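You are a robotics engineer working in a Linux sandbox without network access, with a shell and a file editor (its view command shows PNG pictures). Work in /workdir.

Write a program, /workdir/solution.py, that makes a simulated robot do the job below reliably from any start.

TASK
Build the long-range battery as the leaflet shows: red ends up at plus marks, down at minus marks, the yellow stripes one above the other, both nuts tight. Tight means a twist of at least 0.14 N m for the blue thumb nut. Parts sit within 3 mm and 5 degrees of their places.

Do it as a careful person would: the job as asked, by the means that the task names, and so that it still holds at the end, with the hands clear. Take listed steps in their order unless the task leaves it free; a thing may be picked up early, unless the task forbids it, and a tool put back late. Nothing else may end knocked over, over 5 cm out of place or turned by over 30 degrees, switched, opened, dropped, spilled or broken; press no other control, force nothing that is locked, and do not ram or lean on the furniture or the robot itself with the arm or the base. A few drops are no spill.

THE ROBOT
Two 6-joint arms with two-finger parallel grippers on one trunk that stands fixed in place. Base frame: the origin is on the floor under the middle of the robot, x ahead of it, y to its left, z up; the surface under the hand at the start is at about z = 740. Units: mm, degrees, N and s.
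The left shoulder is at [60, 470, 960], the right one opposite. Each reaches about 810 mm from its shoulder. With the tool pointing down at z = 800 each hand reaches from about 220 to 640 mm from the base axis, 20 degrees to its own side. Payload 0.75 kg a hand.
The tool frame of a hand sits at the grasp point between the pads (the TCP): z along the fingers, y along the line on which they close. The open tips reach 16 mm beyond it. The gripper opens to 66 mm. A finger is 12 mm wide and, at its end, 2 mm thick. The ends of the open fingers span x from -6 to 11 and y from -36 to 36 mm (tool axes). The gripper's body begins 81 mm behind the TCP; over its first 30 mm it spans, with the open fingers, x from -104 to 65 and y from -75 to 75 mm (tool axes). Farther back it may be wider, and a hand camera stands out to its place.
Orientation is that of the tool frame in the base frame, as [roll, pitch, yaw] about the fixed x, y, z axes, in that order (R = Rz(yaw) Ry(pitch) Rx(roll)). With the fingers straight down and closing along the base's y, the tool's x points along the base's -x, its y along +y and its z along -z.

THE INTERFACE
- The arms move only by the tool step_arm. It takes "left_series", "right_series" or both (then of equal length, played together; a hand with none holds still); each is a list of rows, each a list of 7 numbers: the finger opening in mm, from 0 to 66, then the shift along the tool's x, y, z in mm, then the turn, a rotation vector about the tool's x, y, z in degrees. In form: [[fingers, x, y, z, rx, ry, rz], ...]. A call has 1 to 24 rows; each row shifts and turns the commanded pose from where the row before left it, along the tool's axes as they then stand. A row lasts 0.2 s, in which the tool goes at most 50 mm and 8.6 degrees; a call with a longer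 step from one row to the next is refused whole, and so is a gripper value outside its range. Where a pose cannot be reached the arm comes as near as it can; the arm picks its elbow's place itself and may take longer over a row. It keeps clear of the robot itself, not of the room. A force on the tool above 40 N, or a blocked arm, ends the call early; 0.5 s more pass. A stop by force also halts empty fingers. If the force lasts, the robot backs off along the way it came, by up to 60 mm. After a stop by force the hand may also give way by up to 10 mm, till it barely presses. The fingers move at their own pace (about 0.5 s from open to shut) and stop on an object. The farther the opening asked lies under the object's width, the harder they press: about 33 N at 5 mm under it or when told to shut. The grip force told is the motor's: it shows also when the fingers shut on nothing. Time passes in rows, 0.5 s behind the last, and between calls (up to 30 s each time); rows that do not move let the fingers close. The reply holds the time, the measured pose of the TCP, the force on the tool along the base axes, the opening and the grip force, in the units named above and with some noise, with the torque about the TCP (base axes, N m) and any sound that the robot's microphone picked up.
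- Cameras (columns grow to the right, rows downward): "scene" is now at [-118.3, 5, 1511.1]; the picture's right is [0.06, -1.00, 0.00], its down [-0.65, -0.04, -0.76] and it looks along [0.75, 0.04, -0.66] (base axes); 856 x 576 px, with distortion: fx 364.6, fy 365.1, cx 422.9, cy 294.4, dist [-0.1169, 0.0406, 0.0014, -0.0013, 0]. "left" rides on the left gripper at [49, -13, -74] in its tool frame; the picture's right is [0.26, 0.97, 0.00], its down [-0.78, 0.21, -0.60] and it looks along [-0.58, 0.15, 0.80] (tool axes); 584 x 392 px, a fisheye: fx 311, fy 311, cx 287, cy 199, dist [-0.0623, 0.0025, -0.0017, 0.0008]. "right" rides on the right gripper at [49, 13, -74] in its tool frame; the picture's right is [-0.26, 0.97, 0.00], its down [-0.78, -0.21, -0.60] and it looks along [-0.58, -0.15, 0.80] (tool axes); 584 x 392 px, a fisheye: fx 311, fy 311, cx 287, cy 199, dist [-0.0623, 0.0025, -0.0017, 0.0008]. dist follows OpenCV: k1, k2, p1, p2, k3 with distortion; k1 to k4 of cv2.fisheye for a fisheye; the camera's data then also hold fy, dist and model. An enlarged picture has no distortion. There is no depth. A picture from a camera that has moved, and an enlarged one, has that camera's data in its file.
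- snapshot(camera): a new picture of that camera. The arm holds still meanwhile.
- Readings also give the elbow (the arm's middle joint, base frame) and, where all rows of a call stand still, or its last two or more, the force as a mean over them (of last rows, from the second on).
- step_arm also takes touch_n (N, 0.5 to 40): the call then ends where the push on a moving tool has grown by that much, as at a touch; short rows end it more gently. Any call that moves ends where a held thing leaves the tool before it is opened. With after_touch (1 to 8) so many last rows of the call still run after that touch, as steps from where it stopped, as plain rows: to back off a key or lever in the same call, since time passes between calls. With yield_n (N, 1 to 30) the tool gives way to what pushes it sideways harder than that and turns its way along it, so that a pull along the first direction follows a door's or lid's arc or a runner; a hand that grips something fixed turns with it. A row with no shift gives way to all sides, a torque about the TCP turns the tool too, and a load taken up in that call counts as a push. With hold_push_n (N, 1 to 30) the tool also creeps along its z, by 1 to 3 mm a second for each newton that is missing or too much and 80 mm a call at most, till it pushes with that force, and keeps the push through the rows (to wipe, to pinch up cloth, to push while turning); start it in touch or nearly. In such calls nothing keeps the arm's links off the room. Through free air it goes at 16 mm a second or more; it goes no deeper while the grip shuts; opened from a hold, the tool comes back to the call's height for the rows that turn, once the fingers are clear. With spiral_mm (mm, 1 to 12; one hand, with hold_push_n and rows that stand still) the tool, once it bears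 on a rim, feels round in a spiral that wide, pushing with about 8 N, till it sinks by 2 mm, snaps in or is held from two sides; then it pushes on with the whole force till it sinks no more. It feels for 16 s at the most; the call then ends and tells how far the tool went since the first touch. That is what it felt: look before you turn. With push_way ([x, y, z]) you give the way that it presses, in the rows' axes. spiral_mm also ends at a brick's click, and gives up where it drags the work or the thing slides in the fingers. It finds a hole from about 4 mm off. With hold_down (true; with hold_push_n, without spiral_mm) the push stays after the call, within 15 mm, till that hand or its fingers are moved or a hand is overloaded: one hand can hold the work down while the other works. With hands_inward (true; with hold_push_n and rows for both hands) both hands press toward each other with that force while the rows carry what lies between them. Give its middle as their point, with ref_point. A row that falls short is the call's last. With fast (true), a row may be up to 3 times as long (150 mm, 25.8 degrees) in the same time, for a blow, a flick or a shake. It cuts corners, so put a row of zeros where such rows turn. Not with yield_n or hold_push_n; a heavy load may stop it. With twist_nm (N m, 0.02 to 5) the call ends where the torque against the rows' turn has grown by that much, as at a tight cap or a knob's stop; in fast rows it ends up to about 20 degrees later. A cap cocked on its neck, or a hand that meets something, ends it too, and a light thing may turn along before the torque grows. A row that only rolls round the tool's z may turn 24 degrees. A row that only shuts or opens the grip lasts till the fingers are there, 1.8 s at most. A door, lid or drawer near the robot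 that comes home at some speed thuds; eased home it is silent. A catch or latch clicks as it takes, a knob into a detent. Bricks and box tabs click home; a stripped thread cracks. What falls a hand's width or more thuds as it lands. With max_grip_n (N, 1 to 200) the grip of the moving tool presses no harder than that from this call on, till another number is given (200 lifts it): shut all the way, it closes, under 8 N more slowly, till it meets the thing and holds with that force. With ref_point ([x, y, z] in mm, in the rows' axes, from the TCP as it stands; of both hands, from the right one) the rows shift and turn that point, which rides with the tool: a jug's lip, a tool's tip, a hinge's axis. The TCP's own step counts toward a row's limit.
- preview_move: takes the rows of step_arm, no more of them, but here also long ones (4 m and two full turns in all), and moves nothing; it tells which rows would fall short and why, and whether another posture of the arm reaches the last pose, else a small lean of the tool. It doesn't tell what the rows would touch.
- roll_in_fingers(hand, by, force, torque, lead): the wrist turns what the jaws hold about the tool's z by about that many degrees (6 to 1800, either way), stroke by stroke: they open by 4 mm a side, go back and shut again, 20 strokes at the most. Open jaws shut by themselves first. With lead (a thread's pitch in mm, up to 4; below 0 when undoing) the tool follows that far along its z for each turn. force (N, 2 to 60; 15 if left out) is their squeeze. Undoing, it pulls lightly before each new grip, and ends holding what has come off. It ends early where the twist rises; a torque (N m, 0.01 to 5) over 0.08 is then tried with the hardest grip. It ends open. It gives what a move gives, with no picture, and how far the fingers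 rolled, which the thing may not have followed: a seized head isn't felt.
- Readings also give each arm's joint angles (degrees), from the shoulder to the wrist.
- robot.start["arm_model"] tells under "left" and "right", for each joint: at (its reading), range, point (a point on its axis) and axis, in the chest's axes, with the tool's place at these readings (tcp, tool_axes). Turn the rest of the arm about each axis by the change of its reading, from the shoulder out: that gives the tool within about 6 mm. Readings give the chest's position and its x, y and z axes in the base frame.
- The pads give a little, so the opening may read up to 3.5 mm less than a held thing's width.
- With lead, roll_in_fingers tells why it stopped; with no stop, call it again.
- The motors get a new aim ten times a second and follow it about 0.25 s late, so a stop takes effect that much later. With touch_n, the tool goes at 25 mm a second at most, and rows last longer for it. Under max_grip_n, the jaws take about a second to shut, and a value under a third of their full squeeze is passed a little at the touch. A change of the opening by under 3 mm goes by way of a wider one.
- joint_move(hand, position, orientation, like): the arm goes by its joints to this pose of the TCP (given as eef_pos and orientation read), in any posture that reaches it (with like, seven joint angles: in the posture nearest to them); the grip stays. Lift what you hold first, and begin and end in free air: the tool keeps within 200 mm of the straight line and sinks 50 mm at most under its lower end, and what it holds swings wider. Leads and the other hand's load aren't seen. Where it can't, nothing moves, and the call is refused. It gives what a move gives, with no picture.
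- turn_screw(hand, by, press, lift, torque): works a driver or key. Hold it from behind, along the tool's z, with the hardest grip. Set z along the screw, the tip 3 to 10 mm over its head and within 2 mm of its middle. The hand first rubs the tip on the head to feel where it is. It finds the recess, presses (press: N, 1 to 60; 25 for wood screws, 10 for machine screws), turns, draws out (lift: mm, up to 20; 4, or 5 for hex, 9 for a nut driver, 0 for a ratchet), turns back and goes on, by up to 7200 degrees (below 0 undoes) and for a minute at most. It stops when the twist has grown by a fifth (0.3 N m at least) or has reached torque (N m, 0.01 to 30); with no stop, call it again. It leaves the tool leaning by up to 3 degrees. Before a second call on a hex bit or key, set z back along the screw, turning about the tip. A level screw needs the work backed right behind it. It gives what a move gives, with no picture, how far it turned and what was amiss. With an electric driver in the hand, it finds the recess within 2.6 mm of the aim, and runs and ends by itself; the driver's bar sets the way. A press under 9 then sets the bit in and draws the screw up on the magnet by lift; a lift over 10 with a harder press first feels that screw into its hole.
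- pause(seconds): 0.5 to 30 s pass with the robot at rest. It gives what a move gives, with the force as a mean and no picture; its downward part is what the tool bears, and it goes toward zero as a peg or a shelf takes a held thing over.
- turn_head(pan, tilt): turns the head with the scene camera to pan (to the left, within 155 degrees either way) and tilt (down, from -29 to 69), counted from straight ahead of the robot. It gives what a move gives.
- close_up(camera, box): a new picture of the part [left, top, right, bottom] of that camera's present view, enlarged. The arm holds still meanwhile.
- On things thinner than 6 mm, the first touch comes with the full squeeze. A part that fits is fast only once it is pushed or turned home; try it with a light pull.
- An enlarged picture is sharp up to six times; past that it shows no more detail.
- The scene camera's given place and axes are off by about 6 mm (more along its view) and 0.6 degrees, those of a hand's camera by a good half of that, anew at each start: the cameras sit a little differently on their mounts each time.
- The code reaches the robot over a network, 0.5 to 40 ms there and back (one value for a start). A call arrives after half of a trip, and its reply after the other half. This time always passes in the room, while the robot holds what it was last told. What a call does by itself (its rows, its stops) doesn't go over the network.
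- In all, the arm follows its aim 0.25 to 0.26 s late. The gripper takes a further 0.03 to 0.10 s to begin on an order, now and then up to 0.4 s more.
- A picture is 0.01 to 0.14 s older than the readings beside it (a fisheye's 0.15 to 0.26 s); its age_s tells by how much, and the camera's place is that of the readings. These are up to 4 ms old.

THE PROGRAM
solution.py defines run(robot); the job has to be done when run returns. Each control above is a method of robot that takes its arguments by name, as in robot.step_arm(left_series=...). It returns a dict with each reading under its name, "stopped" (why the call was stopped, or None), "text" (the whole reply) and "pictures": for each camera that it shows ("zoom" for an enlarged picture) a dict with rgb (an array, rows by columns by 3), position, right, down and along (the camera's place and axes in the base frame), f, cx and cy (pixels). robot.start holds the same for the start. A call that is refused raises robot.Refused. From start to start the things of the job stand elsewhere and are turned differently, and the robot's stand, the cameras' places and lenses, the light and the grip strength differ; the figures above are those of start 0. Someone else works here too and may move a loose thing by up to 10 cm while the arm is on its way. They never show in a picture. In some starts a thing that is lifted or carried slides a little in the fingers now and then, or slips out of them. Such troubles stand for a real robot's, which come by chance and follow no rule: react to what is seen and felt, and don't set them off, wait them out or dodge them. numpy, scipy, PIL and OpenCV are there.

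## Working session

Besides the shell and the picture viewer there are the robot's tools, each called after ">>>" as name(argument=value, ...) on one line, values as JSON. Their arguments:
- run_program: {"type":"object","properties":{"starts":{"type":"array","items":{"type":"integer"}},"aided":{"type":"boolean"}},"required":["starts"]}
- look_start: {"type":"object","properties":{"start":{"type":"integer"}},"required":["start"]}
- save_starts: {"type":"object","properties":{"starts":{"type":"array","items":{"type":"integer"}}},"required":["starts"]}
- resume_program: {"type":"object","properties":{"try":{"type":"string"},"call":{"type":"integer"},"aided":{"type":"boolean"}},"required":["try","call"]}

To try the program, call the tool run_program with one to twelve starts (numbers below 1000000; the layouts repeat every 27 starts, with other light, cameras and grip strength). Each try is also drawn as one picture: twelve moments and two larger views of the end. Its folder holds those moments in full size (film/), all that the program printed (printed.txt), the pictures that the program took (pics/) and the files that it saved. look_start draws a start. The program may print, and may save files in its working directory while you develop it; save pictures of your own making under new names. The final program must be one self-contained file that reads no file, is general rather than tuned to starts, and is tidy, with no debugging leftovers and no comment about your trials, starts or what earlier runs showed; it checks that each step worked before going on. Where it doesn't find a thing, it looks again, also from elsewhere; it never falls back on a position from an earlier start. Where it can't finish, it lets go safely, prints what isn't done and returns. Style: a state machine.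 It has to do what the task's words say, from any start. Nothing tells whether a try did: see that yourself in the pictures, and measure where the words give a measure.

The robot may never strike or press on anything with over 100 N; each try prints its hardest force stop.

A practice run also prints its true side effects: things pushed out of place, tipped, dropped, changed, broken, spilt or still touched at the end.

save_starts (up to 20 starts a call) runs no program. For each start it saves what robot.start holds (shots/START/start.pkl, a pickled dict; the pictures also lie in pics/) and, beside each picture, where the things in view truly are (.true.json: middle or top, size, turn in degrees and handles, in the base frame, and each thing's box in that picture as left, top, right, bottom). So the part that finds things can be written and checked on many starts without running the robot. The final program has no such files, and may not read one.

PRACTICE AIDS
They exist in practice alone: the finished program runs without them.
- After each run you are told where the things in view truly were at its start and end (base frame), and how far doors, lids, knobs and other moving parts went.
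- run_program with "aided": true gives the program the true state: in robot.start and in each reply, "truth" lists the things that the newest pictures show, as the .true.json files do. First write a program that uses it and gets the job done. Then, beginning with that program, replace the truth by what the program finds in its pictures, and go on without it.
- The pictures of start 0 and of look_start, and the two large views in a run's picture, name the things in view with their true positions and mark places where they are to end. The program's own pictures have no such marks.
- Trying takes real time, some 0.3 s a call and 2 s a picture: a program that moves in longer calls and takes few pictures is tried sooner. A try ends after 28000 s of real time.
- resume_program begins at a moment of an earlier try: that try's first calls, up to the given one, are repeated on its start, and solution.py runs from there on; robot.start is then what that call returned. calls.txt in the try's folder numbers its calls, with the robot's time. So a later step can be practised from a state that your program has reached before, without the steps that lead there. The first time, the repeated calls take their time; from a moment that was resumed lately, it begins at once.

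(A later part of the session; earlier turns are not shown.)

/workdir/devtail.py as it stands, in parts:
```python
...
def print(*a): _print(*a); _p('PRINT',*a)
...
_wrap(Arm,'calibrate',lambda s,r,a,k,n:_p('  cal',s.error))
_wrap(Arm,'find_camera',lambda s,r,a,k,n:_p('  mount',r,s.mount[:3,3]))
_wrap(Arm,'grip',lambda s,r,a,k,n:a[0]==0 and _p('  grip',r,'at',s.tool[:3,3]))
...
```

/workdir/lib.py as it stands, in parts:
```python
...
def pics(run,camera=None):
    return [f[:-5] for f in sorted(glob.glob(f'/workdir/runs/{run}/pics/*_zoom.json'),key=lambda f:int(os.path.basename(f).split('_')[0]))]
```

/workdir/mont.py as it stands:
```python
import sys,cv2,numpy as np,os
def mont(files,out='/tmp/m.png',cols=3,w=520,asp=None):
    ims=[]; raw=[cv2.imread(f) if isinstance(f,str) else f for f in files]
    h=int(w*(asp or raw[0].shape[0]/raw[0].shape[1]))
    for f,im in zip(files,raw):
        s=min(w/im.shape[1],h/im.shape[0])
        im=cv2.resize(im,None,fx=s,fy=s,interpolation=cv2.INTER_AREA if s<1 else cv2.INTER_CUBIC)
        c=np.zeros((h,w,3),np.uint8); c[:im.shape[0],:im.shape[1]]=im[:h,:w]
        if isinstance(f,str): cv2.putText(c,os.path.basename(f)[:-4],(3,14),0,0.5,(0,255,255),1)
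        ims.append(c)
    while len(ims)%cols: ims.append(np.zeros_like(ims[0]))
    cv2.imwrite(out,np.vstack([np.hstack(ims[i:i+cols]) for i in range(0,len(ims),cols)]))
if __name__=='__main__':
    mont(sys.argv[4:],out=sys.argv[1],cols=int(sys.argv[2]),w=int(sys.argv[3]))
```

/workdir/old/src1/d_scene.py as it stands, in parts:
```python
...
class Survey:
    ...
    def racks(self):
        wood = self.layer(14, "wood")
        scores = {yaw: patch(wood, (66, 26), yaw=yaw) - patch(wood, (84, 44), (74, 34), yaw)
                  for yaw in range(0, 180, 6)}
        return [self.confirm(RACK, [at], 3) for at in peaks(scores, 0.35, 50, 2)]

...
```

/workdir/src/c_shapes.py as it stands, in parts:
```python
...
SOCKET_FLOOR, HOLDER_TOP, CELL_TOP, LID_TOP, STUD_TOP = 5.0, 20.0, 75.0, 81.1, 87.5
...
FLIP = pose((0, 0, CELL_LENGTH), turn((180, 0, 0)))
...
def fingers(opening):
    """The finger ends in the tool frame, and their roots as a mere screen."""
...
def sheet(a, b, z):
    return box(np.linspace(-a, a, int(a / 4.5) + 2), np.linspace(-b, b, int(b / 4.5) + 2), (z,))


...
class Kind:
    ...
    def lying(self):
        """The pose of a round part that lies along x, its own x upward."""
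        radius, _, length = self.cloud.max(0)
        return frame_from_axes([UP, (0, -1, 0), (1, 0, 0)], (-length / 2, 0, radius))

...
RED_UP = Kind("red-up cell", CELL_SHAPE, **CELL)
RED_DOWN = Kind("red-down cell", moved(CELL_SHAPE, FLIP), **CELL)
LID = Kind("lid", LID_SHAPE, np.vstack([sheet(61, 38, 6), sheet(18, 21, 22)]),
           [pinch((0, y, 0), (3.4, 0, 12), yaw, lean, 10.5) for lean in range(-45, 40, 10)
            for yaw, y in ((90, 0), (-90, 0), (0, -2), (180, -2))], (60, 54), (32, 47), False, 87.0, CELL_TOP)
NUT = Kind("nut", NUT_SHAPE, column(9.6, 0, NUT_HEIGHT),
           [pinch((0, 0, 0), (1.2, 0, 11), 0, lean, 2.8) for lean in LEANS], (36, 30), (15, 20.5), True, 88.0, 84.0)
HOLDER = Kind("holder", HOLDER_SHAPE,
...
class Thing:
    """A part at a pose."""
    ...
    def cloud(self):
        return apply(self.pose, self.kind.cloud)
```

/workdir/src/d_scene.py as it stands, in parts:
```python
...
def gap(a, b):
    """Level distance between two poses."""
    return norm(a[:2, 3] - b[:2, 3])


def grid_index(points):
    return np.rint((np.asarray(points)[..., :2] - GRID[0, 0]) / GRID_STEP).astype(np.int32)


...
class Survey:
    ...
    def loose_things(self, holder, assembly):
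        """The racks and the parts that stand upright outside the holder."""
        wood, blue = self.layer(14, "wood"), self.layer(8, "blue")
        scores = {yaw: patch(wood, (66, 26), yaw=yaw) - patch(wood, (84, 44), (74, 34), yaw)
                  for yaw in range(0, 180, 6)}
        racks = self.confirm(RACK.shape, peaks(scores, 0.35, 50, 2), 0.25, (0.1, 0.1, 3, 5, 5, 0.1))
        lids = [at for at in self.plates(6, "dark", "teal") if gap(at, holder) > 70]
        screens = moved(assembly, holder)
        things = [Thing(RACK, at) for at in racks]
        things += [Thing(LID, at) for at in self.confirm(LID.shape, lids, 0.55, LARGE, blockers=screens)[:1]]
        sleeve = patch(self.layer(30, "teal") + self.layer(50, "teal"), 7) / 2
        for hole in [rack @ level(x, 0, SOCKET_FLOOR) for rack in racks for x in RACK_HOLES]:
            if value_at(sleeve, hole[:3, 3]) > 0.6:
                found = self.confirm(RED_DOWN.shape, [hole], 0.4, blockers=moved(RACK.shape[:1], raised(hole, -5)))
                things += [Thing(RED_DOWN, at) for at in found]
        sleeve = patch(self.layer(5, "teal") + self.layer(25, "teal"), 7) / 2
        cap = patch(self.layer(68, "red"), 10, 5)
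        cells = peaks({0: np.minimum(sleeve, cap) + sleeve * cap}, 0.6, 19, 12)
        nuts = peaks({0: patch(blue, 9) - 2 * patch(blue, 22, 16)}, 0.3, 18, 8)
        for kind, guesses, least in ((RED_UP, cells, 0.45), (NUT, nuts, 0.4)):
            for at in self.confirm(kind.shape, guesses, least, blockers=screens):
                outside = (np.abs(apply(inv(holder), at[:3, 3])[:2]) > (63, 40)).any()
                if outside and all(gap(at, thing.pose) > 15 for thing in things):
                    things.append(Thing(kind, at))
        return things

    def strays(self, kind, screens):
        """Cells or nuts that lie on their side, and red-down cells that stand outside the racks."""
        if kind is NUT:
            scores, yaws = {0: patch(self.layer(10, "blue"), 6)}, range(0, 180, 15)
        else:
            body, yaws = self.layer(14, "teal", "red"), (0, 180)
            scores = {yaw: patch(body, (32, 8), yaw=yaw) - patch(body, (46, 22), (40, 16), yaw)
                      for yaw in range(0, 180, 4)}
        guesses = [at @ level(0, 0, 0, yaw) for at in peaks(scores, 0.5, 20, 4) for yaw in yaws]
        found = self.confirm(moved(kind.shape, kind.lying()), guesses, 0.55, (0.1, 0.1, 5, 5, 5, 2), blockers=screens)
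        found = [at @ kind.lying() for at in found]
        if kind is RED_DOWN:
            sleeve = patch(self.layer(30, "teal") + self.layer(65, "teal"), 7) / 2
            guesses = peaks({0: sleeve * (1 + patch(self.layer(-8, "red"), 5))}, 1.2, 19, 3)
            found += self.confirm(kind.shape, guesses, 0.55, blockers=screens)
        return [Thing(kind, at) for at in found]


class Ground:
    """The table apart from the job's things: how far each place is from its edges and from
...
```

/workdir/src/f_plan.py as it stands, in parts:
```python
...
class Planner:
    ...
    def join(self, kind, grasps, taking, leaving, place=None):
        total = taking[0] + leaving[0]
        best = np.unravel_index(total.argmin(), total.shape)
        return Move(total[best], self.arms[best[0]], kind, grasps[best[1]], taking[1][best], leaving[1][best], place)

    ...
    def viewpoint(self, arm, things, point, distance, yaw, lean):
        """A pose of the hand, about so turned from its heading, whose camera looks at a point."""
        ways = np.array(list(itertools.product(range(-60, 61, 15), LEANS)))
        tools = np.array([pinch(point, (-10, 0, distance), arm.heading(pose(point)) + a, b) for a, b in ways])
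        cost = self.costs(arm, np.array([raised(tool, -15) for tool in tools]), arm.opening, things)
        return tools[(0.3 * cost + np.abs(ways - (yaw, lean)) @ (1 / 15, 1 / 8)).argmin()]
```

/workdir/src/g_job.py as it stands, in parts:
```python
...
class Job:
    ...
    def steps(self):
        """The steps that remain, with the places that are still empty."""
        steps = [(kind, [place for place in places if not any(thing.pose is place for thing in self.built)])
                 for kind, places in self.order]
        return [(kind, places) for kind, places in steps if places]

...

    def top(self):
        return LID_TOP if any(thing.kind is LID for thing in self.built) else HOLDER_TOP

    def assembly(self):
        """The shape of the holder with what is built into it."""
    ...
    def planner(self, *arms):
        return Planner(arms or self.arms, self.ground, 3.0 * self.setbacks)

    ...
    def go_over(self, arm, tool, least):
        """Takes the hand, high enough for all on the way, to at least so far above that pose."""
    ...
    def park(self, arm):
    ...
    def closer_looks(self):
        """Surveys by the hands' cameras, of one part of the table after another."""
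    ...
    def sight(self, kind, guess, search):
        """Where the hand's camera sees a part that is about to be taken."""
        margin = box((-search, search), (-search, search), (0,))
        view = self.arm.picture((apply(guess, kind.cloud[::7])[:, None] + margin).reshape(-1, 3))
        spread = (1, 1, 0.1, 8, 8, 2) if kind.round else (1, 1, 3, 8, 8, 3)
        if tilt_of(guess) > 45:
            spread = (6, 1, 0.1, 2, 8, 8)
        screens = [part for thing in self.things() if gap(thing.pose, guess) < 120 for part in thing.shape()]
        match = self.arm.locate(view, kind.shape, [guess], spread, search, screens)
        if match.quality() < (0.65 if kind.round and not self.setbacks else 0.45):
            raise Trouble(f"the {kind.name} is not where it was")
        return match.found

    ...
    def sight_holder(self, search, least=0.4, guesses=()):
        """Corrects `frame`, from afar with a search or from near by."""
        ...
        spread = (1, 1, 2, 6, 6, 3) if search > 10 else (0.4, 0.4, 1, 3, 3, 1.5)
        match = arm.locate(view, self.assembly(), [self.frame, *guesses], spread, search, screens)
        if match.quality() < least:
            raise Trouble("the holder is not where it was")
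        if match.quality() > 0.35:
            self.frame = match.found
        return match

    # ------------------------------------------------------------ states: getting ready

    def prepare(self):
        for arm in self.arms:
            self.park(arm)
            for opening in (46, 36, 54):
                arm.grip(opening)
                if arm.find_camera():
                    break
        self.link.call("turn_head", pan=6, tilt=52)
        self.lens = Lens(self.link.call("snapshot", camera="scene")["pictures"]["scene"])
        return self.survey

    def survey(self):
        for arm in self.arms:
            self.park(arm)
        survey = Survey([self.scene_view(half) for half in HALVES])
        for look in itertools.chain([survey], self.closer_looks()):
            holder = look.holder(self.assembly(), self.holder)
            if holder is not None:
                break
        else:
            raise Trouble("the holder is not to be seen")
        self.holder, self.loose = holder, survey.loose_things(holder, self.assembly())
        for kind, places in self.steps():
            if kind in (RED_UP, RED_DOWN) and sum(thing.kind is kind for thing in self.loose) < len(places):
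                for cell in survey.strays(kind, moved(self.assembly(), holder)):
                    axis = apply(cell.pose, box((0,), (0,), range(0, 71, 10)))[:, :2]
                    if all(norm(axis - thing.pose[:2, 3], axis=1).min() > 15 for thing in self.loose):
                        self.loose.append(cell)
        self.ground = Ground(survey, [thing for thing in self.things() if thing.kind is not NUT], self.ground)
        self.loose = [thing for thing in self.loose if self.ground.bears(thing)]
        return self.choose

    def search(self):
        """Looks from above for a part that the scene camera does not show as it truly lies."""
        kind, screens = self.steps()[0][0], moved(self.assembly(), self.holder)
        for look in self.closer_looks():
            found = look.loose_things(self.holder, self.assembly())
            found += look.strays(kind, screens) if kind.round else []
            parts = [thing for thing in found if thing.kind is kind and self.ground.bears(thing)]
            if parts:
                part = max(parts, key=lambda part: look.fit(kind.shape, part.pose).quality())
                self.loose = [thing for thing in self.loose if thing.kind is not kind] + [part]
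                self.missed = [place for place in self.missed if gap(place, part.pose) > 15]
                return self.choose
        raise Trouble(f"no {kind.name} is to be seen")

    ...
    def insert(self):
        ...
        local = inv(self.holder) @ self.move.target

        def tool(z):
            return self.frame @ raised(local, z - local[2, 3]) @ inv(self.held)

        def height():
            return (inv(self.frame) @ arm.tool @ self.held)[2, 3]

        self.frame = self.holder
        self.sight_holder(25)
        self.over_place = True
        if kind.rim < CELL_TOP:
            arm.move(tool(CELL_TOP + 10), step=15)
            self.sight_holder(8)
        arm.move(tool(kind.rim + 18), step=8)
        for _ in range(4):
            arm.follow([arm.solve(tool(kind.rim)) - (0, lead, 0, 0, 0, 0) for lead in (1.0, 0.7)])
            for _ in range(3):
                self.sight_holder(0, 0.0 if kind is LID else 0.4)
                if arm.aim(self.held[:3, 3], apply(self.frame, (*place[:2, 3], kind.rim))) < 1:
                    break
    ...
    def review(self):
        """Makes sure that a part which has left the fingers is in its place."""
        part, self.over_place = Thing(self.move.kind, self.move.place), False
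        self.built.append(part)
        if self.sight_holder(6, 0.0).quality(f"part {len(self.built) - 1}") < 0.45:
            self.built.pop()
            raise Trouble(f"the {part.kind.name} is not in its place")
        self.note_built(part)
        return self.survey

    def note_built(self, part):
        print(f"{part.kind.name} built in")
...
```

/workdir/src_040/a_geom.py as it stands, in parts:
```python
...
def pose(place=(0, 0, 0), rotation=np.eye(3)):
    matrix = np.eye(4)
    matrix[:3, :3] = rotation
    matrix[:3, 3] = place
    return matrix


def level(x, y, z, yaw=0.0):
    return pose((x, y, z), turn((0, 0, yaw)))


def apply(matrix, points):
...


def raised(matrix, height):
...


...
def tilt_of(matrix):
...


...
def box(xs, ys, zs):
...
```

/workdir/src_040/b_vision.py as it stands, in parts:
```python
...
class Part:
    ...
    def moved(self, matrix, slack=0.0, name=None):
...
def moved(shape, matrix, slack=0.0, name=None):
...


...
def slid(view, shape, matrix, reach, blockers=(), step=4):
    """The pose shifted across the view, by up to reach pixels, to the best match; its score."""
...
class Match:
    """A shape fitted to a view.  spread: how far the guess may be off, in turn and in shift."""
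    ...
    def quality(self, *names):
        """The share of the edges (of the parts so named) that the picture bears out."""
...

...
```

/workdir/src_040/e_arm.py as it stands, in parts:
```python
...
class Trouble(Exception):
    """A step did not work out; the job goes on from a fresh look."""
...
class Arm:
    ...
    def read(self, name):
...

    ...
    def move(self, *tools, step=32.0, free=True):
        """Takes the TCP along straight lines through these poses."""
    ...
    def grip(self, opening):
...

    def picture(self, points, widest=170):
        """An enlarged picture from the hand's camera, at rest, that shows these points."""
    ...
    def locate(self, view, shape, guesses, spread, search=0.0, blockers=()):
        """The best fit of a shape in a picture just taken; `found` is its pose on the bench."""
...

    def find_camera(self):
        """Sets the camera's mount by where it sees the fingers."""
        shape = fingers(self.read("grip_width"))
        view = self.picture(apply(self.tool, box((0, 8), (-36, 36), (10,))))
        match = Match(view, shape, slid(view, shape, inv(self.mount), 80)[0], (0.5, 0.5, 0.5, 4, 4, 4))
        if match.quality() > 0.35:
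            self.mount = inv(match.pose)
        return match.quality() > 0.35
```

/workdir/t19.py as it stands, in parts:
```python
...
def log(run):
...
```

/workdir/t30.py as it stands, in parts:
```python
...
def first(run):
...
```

View /tmp/m.png

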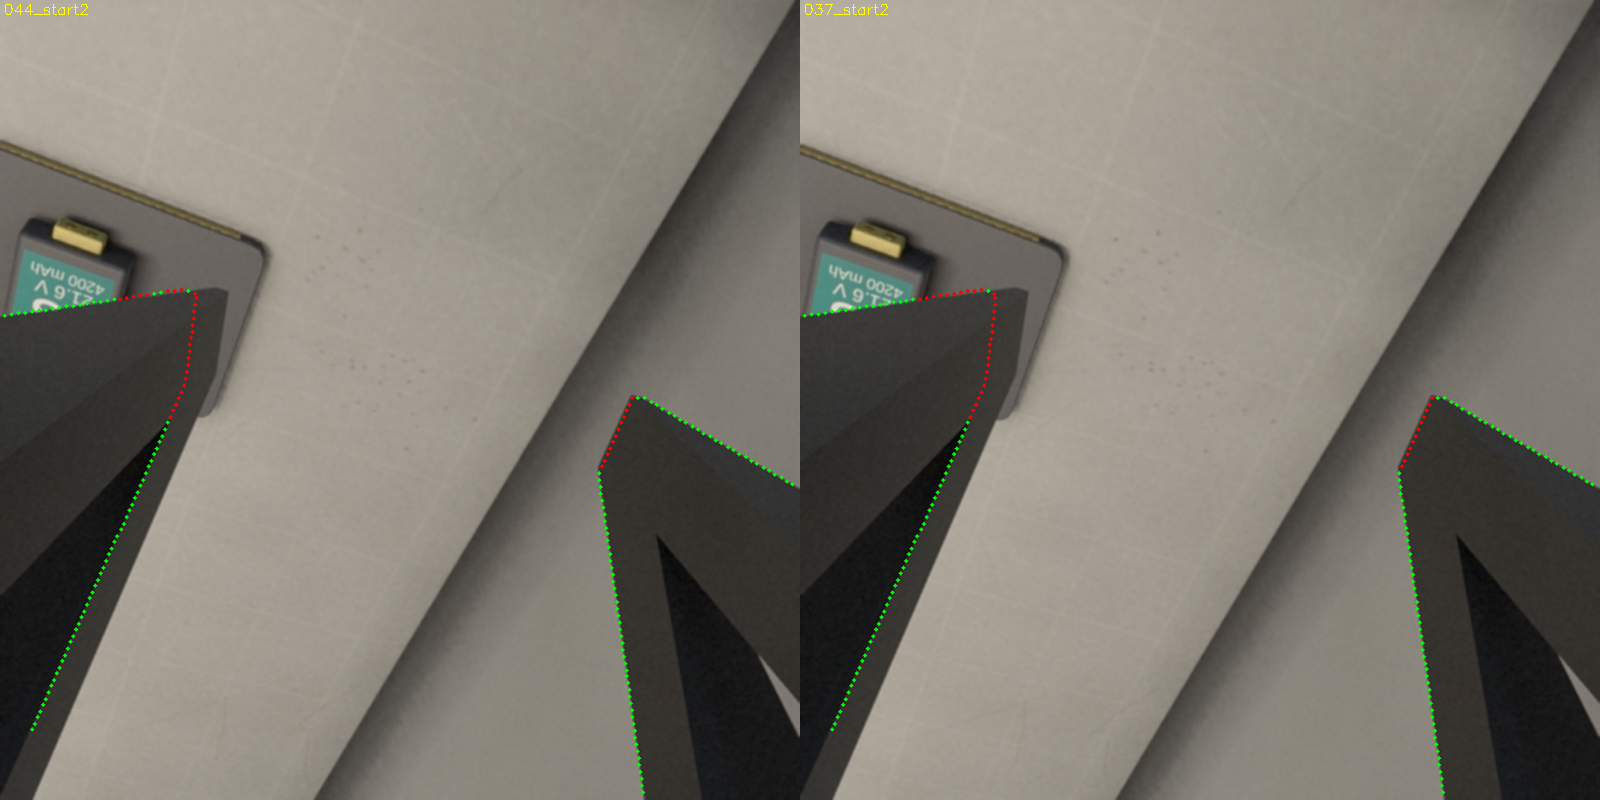

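```bash
cd /workdir; cat > t31.py <<'E'
from t30 import *
import time
for run in sorted(glob.glob('runs/044_*'))+sorted(glob.glob('runs/040_*'))+['runs/037_start4','runs/037_start1','runs/037_start3']:
    run=run[5:]
    try: F=first(run)
    except Exception as e: print(run,e); continue
    for side,v,mount,w in F:
        shape=fingers(w); t=time.time()
        ms=[Match(v,shape,slid(v,shape,pose((0,0,d))@inv(mount),80)[0],(0.5,0.5,0.5,4,4,4)) for d in (0,-10,-5,5,10)]
        b=max(ms,key=Match.quality)
        print(run,side,w,inv(b.pose)[:3,3].round(1),' '.join(f'{m.quality():.2f}/{inv(m.pose)[2,3]-inv(b.pose)[2,3]:+.1f}' for m in ms),f'{time.time()-t:.1f}')
E
python3 t31.py
```

```text
044_start0 left 46.0 [ 48.1 -13.9 -74.8] 0.98/+0.0 0.66/+8.7 0.66/+6.6 0.98/-0.0 0.65/-2.9 0.2
044_start0 right 46.0 [ 52.3  11.4 -76.6] 0.95/+0.0 0.63/+12.7 0.65/+7.0 0.95/-0.0 0.64/-2.4 0.2
044_start11 left 45.9 [ 54.6 -12.3 -74.7] 0.98/+0.0 0.63/+12.6 0.70/+2.4 0.98/-0.0 0.98/-0.0 0.2
044_start11 right 45.9 [ 44.4  10.1 -74.8] 0.92/+0.0 0.71/+8.8 0.92/+0.0 0.58/-3.4 0.58/-6.3 0.2
044_start12 left 46.0 [ 49.4 -12.9 -72.4] 0.98/+0.0 0.69/+2.7 0.98/+0.0 0.98/-0.0 0.65/-3.6 0.2
044_start12 right 46.0 [ 46.   12.3 -75.1] 0.95/+0.0 0.76/+7.8 0.95/+0.0 0.61/-2.7 0.61/-5.0 0.2
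044_start13 left 45.8 [ 51.8 -13.3 -72. ] 0.98/+0.0 0.69/+2.0 0.98/+0.0 0.98/-0.0 0.98/-0.0 0.2
044_start13 right 45.8 [ 51.2  14.2 -70.8] 0.98/+0.0 0.64/+5.8 0.98/+0.0 0.98/+0.0 0.68/-2.6 0.1
044_start14 left 45.9 [ 44.7 -11.8 -70.9] 0.65/-1.7 0.98/+0.0 0.98/-0.0 0.62/-8.9 0.62/-9.5 0.2
044_start14 right 45.9 [ 47.7  12.7 -77.9] 0.98/+0.0 0.69/+13.9 0.80/+7.7 0.98/-0.0 0.64/-3.1 0.2
044_start15 left 46.0 [ 51.  -13.3 -72.8] 0.97/+0.0 0.69/+2.5 0.97/+0.0 0.97/-0.0 0.66/-2.9 0.2
044_start15 right 46.0 [ 49.5  11.5 -76.3] 0.94/+0.0 0.68/+13.4 0.63/+2.5 0.94/-0.0 0.62/-1.8 0.2
044_start16 left 46.0 [ 46.7 -12.4 -69.8] 0.96/+0.0 0.66/+6.5 0.96/+0.0 0.64/-3.4 0.63/-5.0 0.2
044_start16 right 46.0 [ 50.9  12.1 -75.8] 0.96/+0.0 0.66/+13.1 0.96/+0.0 0.96/+0.0 0.54/-7.5 0.2
044_start2 left 46.0 [ 49.9 -14.5 -80.1] 0.77/+7.2 0.69/+14.1 0.76/+7.2 0.97/+0.0 0.97/-0.0 0.2
044_start2 right 46.0 [ 53.2  13.9 -73.9] 0.98/+0.0 0.66/+12.8 0.64/+5.9 0.98/-0.0 0.69/-2.9 0.2
044_start5 left 45.9 [ 51.9 -11.9 -77.7] 0.97/+0.0 0.68/+13.1 0.66/+6.9 0.97/-0.0 0.97/-0.0 0.2
044_start5 right 45.9 [ 46.8  13.7 -72.1] 0.95/+0.0 0.75/+7.0 0.95/+0.0 0.62/-3.3 0.61/-5.4 0.2
044_start6 left 46.1 [ 51.1 -14.6 -78. ] 0.96/+0.0 0.68/+13.3 0.80/+6.7 0.96/-0.0 0.96/-0.0 0.2
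044_start6 right 46.1 [ 50.9  10.6 -72.5] 0.96/+0.0 0.95/+0.0 0.96/+0.0 0.64/-2.3 0.63/-3.4 0.2
044_start7 left 46.0 [ 51.5  -8.6 -78. ] 0.97/+0.0 0.60/+12.4 0.66/+2.8 0.97/-0.0 0.97/-0.0 0.2
044_start7 right 46.0 [ 44.2  11.4 -72.8] 0.96/+0.0 0.58/+4.1 0.96/+0.0 0.62/-3.7 0.57/-6.9 0.2
044_start8 left 46.1 [ 47.3 -14.  -74.7] 0.98/+0.0 0.79/+6.8 0.98/+0.0 0.64/-3.0 0.64/-5.2 0.2
044_start8 right 46.1 [ 50.9  14.3 -75.7] 0.95/+0.0 0.68/+8.5 0.64/+5.9 0.95/-0.0 0.76/-0.0 0.2
040_start10 left 46.1 [ 46.7  -9.4 -70.6] 0.96/+0.0 0.96/+0.0 0.96/+0.0 0.61/-3.3 0.43/-11.4 0.2
040_start10 right 46.1 [ 46.4   9.7 -67.3] 0.63/-4.9 0.95/+0.0 0.95/-0.0 0.62/-5.3 0.37/-18.2 0.1
040_start7 left 46.0 [ 51.5  -8.6 -78. ] 0.97/+0.0 0.60/+12.4 0.66/+2.8 0.97/-0.0 0.97/-0.0 0.2
040_start7 right 46.0 [ 44.2  11.4 -72.8] 0.96/+0.0 0.71/+0.0 0.96/+0.0 0.61/-3.8 0.57/-6.8 0.2
040_start8 left 46.1 [ 47.3 -14.  -74.7] 0.98/+0.0 0.79/+6.8 0.98/+0.0 0.64/-3.0 0.64/-5.2 0.2
040_start8 right 46.1 [ 50.9  14.3 -75.7] 0.96/+0.0 0.68/+8.5 0.64/+6.0 0.96/-0.0 0.63/-1.8 0.2
040_start9 left 46.0 [ 49.6 -11.  -72.1] 0.97/+0.0 0.67/+1.9 0.97/-0.0 0.66/-1.8 0.65/-3.4 0.2
040_start9 right 46.0 [ 45.   12.6 -66.6] 0.64/-2.4 0.96/+0.0 0.96/-0.0 0.63/-4.2 0.39/-17.9 0.2
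037_start4 left 46.1 [ 47.1 -10.7 -69.9] 0.96/+0.0 0.96/+0.0 0.96/+0.0 0.64/-4.1 0.63/-5.8 0.2
037_start4 right 46.1 [ 48.8  13.5 -78.9] 0.96/+0.0 0.74/+13.8 0.79/+7.2 0.96/-0.0 0.96/-0.0 0.2
037_start1 left 46.1 [ 48.  -10.8 -73.4] 0.97/+0.0 0.66/+2.6 0.97/+0.0 0.65/-1.7 0.64/-4.6 0.2
037_start1 right 46.1 [ 51.5  13.2 -79.1] 0.94/+0.0 0.70/+13.8 0.66/+7.0 0.95/+0.0 0.94/-0.0 0.2
037_start3 left 46.0 [ 49.4 -12.9 -76.1] 0.97/+0.0 0.67/+3.1 0.67/+1.6 0.97/-0.0 0.65/-2.7 0.2
037_start3 right 46.0 [ 49.5  10.4 -78.4] 0.94/+0.0 0.67/+12.8 0.57/+7.7 0.94/-0.0 0.63/-2.4 0.2
```

```bash
cd /workdir; python3 - <<'E'
import glob,re
for f in sorted(glob.glob('runs/03[6-9]_*/dev.txt')+glob.glob('runs/04[04]_*/dev.txt')):
    kind=None; tg=0; out=[]; n=0; st=''
    for l in open(f):
        m=re.match(r'#(\d+) t(\d+) (.*)',l)
        if not m: continue
        c,t,x=int(m[1]),int(m[2]),m[3]
        if x.strip().startswith('move '): kind=' '.join(x.split()[1:2])
        if x.startswith('STATE'): st=x.split()[1]
        if x.strip().startswith('grip') and st=='fetch': tg=t; n+=1
        if 'see sight_load' in x:
            d=[float(v) for v in re.search(r'd \[(.*?)\]',x)[1].split()]
            if sum(v*v for v in d)**.5>4: out.append(f'{kind}:slide{d}@{t-tg}s#{c}')
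        if '!!' in x and 'left the tool' in x or ('!!' in x and 'held' in x): out.append(f'{kind}:OUT({st})@{t-tg}s#{c}')
    print(f[5:-8],n,' '.join(out))
E
sed -n '/^#34[0-9]/,/^#40[0-9]/p' runs/044_start7/dev.txt | cut -c1-220 | head -40
```

```text
036_start1 0 
036_start2 0 
036_start3 0 
036_start4 0 
037_start1 12 nut:OUT(tighten)@194s#690
037_start2 1 
037_start3 11 
037_start4 11 
038_start2 0 
039_start2 11 None:slide[7.0, -5.4, 2.6]@83s#9 lid:slide[1.1, -1.1, -6.2]@13s#343
040_start10 10 nut:OUT(tighten)@244s#657
040_start7 4 red-up:OUT(carry)@2s#179
040_start8 11 holder:slide[-3.2, 3.7, -3.4]@8s#42 nut:OUT(tighten)@271s#780
040_start9 10 
044_start0 12 holder:slide[-2.6, 1.3, -4.1]@10s#41
044_start11 10 
044_start12 10 lid:slide[-1.5, 0.2, -6.0]@25s#376 nut:slide[-3.6, 1.0, -5.5]@11s#509
044_start13 10 red-down:slide[-0.8, -0.6, -4.3]@9s#277 red-down:slide[-0.7, -1.2, -14.3]@8s#325
044_start14 10 
044_start15 11 
044_start16 10 
044_start2 12 holder:slide[-0.0, 2.9, -2.8]@9s#41 red-up:slide[2.4, 1.8, -3.2]@6s#133 red-down:OUT(carry)@2s#214 red-down:slide[0.9, 1.0, -16.5]@8s#236
044_start5 11 red-down:OUT(carry)@1s#249
044_start6 10 
044_start7 8 lid:slide[1.8, 1.7, -7.0]@9s#357 lid:OUT(insert)@13s#361
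044_start8 14 red-down:OUT(carry)@2s#233 red-down:OUT(carry)@3s#252 red-down:slide[-0.4, -2.4, 3.6]@12s#372 lid:OUT(carry)@2s#430
#342 t478   holder [329.1 -50.1] 75 [('rack', 473, -107), ('rack', 394, 218), ('lid', 514, 385), ('nut', 405, -282), ('nut', 593, -304)]
#342 t478 STATE choose left
#342 t478   move lid left c2 [513.8 385.4 740. ] [ -4.  48.  84. -20.  47.  87.] -> [328.9 -49.8 815. ] [-66.  59.  47.  13.  67. -54.] [0. 0.]
#342 t478 STATE fetch left
#346 t484  see sight q0.82 n349 s30 [516.1 386.2 740. ] d [2.2 0.7 0. ] [ 0.  -0.1  0.1]
#349 t487  see sight q0.85 n449 s12 [515.9 386.2 740.1] d [-0.2  0.   0. ] [-0.1  0.  -0. ]
#351 t491   grip 35.2 at [518.  385.  769.4]
#352 t492 STATE carry left
#357 t500  see sight_load q0.71 n484 s6 [375.3 -58.2 852.8] d [ 1.8  1.7 -7. ] [-2.1 -0.5  0.1]
#357 t500 STATE insert left
#359 t502  see sight_holder q0.80 n906 s25 [328.9 -50.6 740. ] d [-0.2 -0.6 -0. ] [ 0.1 -0.   0.1]
#361 t504 !! step_arm stopped in row 3 (left hand): the held thing left the tool; the commanded pose is now the  
#361 t506 PRINT insert: stopped in row 3 (left hand): the held thing left the tool; the commanded pose is now the measured one
#361 t506 STATE recover left
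#363 t509 STATE review left
#365 t510  see sight_holder q0.16 n581 s6 [328.6 -51.1 736.7] d [-0.2 -0.4 -3.2] [-0.1 -0.   0.6]
#365 t510    parts [0.0, 0.0, 0.0, 0.0, 0.0, 0.0, 0.09] yaw 74.9
#365 t510 PRINT review: the lid is not in its place
#365 t510 STATE recover left
#366 t511 STATE survey left
#389 t554   holder [329.6 -48.8] 75 [('rack', 473, -107), ('rack', 394, 218), ('nut', 405, -282), ('nut', 593, -304)]
#389 t554 STATE choose left
#389 t554 STATE search left
#425 t612 PRINT search: no lid is to be seen
#425 t612 STATE recover left
#426 t615 STATE survey left
#446 t650   holder [331.2 -50.6] 75 [('rack', 473, -107), ('rack', 394, 218), ('nut', 405, -282), ('nut', 592, -304)]
#446 t650 STATE choose left
#446 t650 STATE search left
#482 t710 PRINT search: no lid is to be seen
#482 t710 STATE recover left
#483 t712 STATE survey left
#503 t748   holder [330.  -49.7] 75 [('rack', 473, -107), ('rack', 394, 218), ('nut', 405, -282), ('nut', 592, -304)]
#503 t748 STATE choose left
#503 t748 STATE search left
#539 t808 PRINT search: no lid is to be seen
#539 t808 STATE recover left
#540 t810 STATE survey left
#560 t846   holder [331.8 -51.9] 75 [('rack', 473, -107), ('rack', 394, 218), ('nut', 405, -282), ('nut', 592, -304)]
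#560 t846 STATE choose left
```

```bash
cd /workdir/runs/044_start7; ls pics | grep png | sed -n 95,125p | tr '\n' ' '; ls o36* o35*; python3 - <<'E'
import sys; sys.path.insert(0,'/workdir')
import os; os.chdir('/workdir')
from lib import *
from t19 import log
L=log('044_start7'); cl=[e for e in L if e[1]=='close_up']; P=pics('044_start7')
print(len(cl),len(P))
for e,p in zip(cl,P):
    if 356<e[0]<392: print(e[0],e[2]['camera'],p)
E
```

```text
466_zoom.png 471_zoom.png 472_zoom.png 476_zoom.png 482_zoom.png 488_zoom.png 494_zoom.png 501_zoom.png 507_zoom.png 513_zoom.png 520_zoom.png 526_zoom.png 531_zoom.png 532_zoom.png 535_zoom.png 542_zoom.png 548_zoom.png 554_zoom.png 560_zoom.png 567_zoom.png 573_zoom.png 579_zoom.png 585_zoom.png 590_zoom.png 591_zoom.png 595_zoom.png 601_zoom.png 607_zoom.png 613_zoom.png 619_zoom.png 626_zoom.png o357_sight_load.jpg
o359_sight_holder.jpg
o365_sight_holder.jpg
190 190
357 left /workdir/runs/044_start7/pics/398_zoom
359 left /workdir/runs/044_start7/pics/400_zoom
365 left /workdir/runs/044_start7/pics/406_zoom
370 scene /workdir/runs/044_start7/pics/411_zoom
371 scene /workdir/runs/044_start7/pics/412_zoom
374 left /workdir/runs/044_start7/pics/416_zoom
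380 left /workdir/runs/044_start7/pics/422_zoom
386 left /workdir/runs/044_start7/pics/428_zoom
```

```bash
cd /workdir/runs/044_start7; python3 ../../mont.py /tmp/m.png 3 600 o357_sight_load.jpg o359_sight_holder.jpg pics/406_zoom.png pics/412_zoom.png pics/422_zoom.png pics/428_zoom.png
```

```text
(no output)
```

View /tmp/m.png

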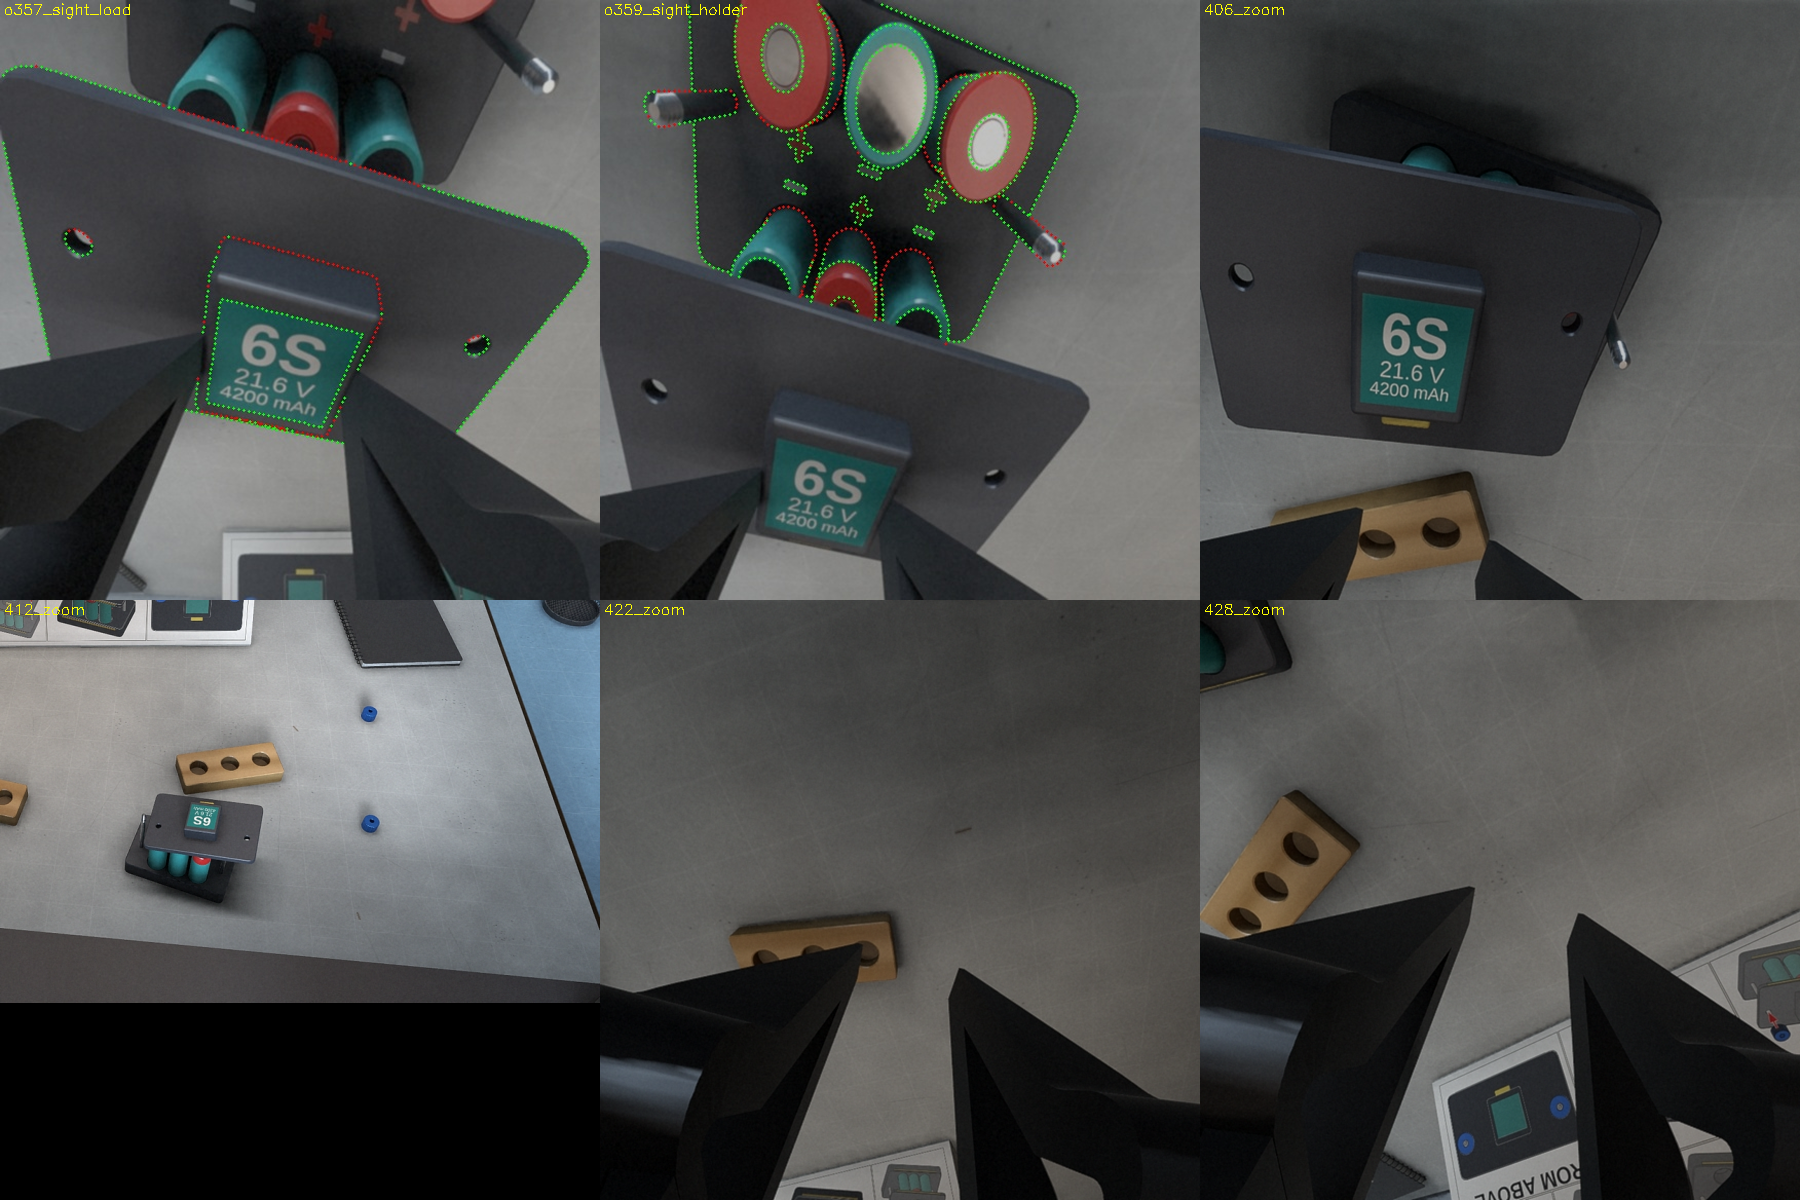

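```bash
cd /workdir; cp -r src src_044; python3 - <<'E'
import re
def sub(f,a,b):
    s=open(f).read(); assert s.count(a)==1,(f,a,s.count(a)); open(f,'w').write(s.replace(a,b))
f='src/e_arm.py'
s=open(f).read(); i=s.index('    def find_camera')
s=s[:i]+'''    def find_camera(self):
        """Sets the camera's mount by where it sees the fingers."""
        matches = []
        for opening in (46, 36, 54):
            shape = fingers(self.grip(opening))
            view = self.picture(apply(self.tool, box((0, 8), (-36, 36), (10,))))
            for depth in range(-12, 13, 3):
                guess = slid(view, shape, pose((0, 0, depth)) @ inv(self.mount), 80)[0]
                matches.append(Match(view, shape, guess, (0.5, 0.5, 0.5, 4, 4, 4)))
            best = max(matches, key=Match.quality)
            if best.quality() > 0.88:
                break
        self.mount = inv(best.pose)
'''
open(f,'w').write(s)
f='src/g_job.py'
sub(f,'''            for opening in (46, 36, 54):
                arm.grip(opening)
                if arm.find_camera():
                    break
''','''            arm.find_camera()
''')
sub(f,'''        spread = (1, 1, 0.1, 8, 8, 2) if kind.round else (1, 1, 3, 8, 8, 3)
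        if tilt_of(guess) > 45:
''','''        spread = (1, 1, 0.1, 8, 8, 2) if kind.round else (2, 2, 3, 8, 8, 3)
        if 45 < tilt_of(guess) < 135:
''')
sub(f,'''        for kind, places in self.steps():
            if kind in (RED_UP, RED_DOWN) and sum(thing.kind is kind for thing in self.loose) < len(places):
                for cell in survey.strays(kind, moved(self.assembly(), holder)):
                    axis = apply(cell.pose, box((0,), (0,), range(0, 71, 10)))[:, :2]
                    if all(norm(axis - thing.pose[:2, 3], axis=1).min() > 15 for thing in self.loose):
                        self.loose.append(cell)
''','''        for kind, other in itertools.permutations((RED_UP, RED_DOWN)):
            if self.surplus(kind) < 0:
                self.loose += survey.strays(kind, holder, self.assembly(), self.loose)
            if self.surplus(kind) < 0 < self.surplus(other):        # a cell has landed on its other end
                cell = min((thing for thing in self.loose if thing.kind is other),
                           key=lambda thing: gap(thing.pose, self.move.source) if self.move else 0)
                cell.kind, cell.pose = kind, cell.pose @ FLIP
''')
sub(f,'''    def top(self):
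''','''    def surplus(self, kind):
        """How many more parts of a sort lie about than are still needed."""
        return sum(thing.kind is kind for thing in self.loose) - len(dict(self.steps()).get(kind, ()))

    def top(self):
''')
sub(f,'''        kind, screens = self.steps()[0][0], moved(self.assembly(), self.holder)
        for look in self.closer_looks():
            found = look.loose_things(self.holder, self.assembly())
            found += look.strays(kind, screens) if kind.round else []
''','''        kind = self.steps()[0][0]
        if self.find_on_top(kind):
            return self.choose
        self.park(self.arm)
        for look in self.closer_looks():
            found = look.loose_things(self.holder, self.assembly())
            found += look.strays(kind, self.holder, self.assembly(), found) if kind.round else []
''')
sub(f,'''    # ------------------------------------------------------------ states: getting ready
''','''    def stand_off(self):
        """Takes the hand to where its camera shows the whole top of the battery."""
        self.frame = self.holder
        middle = apply(self.holder, (0, 0, LID_TOP))
        self.go_over(self.arm, self.planner().viewpoint(self.arm, self.things(), middle, 100, 0, -30), 0)

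    def find_on_top(self, kind):
        """Tells whether the lid or a nut has fallen onto the battery, and notes it as a loose part."""
        if kind is LID:
            guesses = [level(0, 0, LID_TOP, yaw) for yaw in range(-40, 41, 10)]
        elif kind is NUT:
            postures = [np.eye(4)] + [level(0, 0, 0, yaw) @ NUT.lying() for yaw in range(0, 180, 30)]
            guesses = [level(x, 0, LID_TOP) @ posture for x in (-60, 0, 60) for posture in postures]
        else:
            return False
        self.stand_off()
        view = self.arm.picture(apply(self.holder, box((-90, 90), (-70, 70), (LID_TOP,))))
        screens = moved(self.assembly(), raised(self.holder, -3))
        match = self.arm.locate(view, kind.shape, self.holder @ guesses, (5, 5, 5, 6, 6, 6), 40, screens)
        if match.quality() < 0.6:
            return False
        self.loose, self.missed = self.loose + [Thing(kind, match.found)], []
        return True

    # ------------------------------------------------------------ states: getting ready
''')
sub(f,'''            self.built.pop()
            raise Trouble(f"the {part.kind.name} is not in its place")
        self.note_built(part)
''','''            self.built.pop()
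            self.setbacks += 1
            print(f"the {part.kind.name} is not in its place")
            return self.choose if self.find_on_top(part.kind) else self.survey
        self.note_built(part)
''')
sub(f,'''        self.frame = self.holder
        middle = apply(self.holder, (0, 0, LID_TOP))
        self.go_over(self.arm, self.planner().viewpoint(self.arm, self.things(), middle, 100, 0, -30), 0)
        match = self.sight_holder(25)
''','''        self.stand_off()
        match = self.sight_holder(25)
''')
f='src/d_scene.py'
sub(f,'''def grid_index(points):''','''def outside(holder, points):
    return (np.abs(apply(inv(holder), points)[..., :2]) > (63, 40)).any(-1)


def grid_index(points):''')
sub(f,'''                outside = (np.abs(apply(inv(holder), at[:3, 3])[:2]) > (63, 40)).any()
                if outside and all(gap(at, thing.pose) > 15 for thing in things):
''','''                if outside(holder, at[:3, 3]) and all(gap(at, thing.pose) > 15 for thing in things):
''')
sub(f,'''    def strays(self, kind, screens):
        """Cells or nuts that lie on their side, and red-down cells that stand outside the racks."""
''','''    def strays(self, kind, holder, assembly, known):
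        """Cells or nuts that lie on their side, and red-down cells that stand outside the racks."""
        screens, things = moved(assembly, holder), []
''')
sub(f,'''        return [Thing(kind, at) for at in found]


class Ground''','''        for at in found:
            axis = apply(at, box((0,), (0,), np.linspace(0, kind.cloud[:, 2].max(), 8)))
            apart = [norm(axis[:, :2] - thing.pose[:2, 3], axis=1).min() for thing in known + things]
            if outside(holder, axis).all() and min(apart, default=99) > 15:
                things.append(Thing(kind, at))
        return things


class Ground''')
f='src/c_shapes.py'
sub(f,'np.vstack([sheet(61, 38, 6), sheet(18, 21, 22)])','np.vstack([sheet(61, 38, 3), sheet(18, 21, 22)])')
sub(f,'yaw, lean, 10.5)','yaw, lean, 7.5)')
sub(f,'0, lean, 2.8)','0, lean, 1.5)')
E
sed -i "s/_wrap(Arm,'find_camera',lambda s,r,a,k,n:_p('  mount',r,s.mount\[:3,3\]))/_wrap(Arm,'find_camera',lambda s,r,a,k,n:_p('  mount',n,s.mount[:3,3]))/" devtail.py; cat t22.py | head -30; cat t25.py | head -40; cat build.py
```

```text
from lib import *
import time
for f in sorted(glob.glob('runs/030_start[05]/s*_choose.pkl')):
    j=state(f); j.missed=[]; j.over_place=False
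    if j.held is not None or j.screwing: continue
    t=time.time()
    try: r=j.choose()
    except Trouble as e: print(f,'T',e); continue
    m=j.move
    print(f,r.__name__,m and (m.kind.name,m.arm.side,round(m.cost,1),m.place is not None),round(time.time()-t,1))
from lib import *
import time
j=state('runs/040_start7/s0187_choose.pkl'); j.missed=[]
t=time.time(); r=j.choose(); m=j.move
print(r.__name__,m.kind.name,m.arm.side,m.cost,m.source,m.target,m.arm.solve(m.source@m.grasp),m.arm.solve(m.target@m.grasp),time.time()-t,sep='\n')
for k in range(5):
    j.loose=[t for t in j.loose if t.kind is not m.kind or gap(t.pose,m.source)>5]+[Thing(m.kind,m.target)]
    t=time.time(); r=j.choose(); m=j.move
    print(r.__name__,m.kind.name,m.arm.side,round(m.cost),m.source[:3,3],tilt_of(m.source),m.target[:3,3],tilt_of(m.target),m.place is not None,m.arm.solve(m.source@m.grasp),m.arm.solve(m.target@m.grasp),time.time()-t)
    if m.place is not None: break
import glob,sys
s=''.join(open(f).read() for f in sorted(glob.glob('/workdir/src/[a-y]_*.py')))
if len(sys.argv)>1:
    t=open('/workdir/devtail.py').read()
    if len(sys.argv)>2 and sys.argv[2]!='-': t=t.replace('RESUME = None','RESUME = %r'%('/workdir/'+sys.argv[2]))
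    s+=t
    if len(sys.argv)>3: s+=open(sys.argv[3]).read()
open('/workdir/solution.py','w').write(s); compile(s,'solution.py','exec'); print(len(s.splitlines()),'lines')
```

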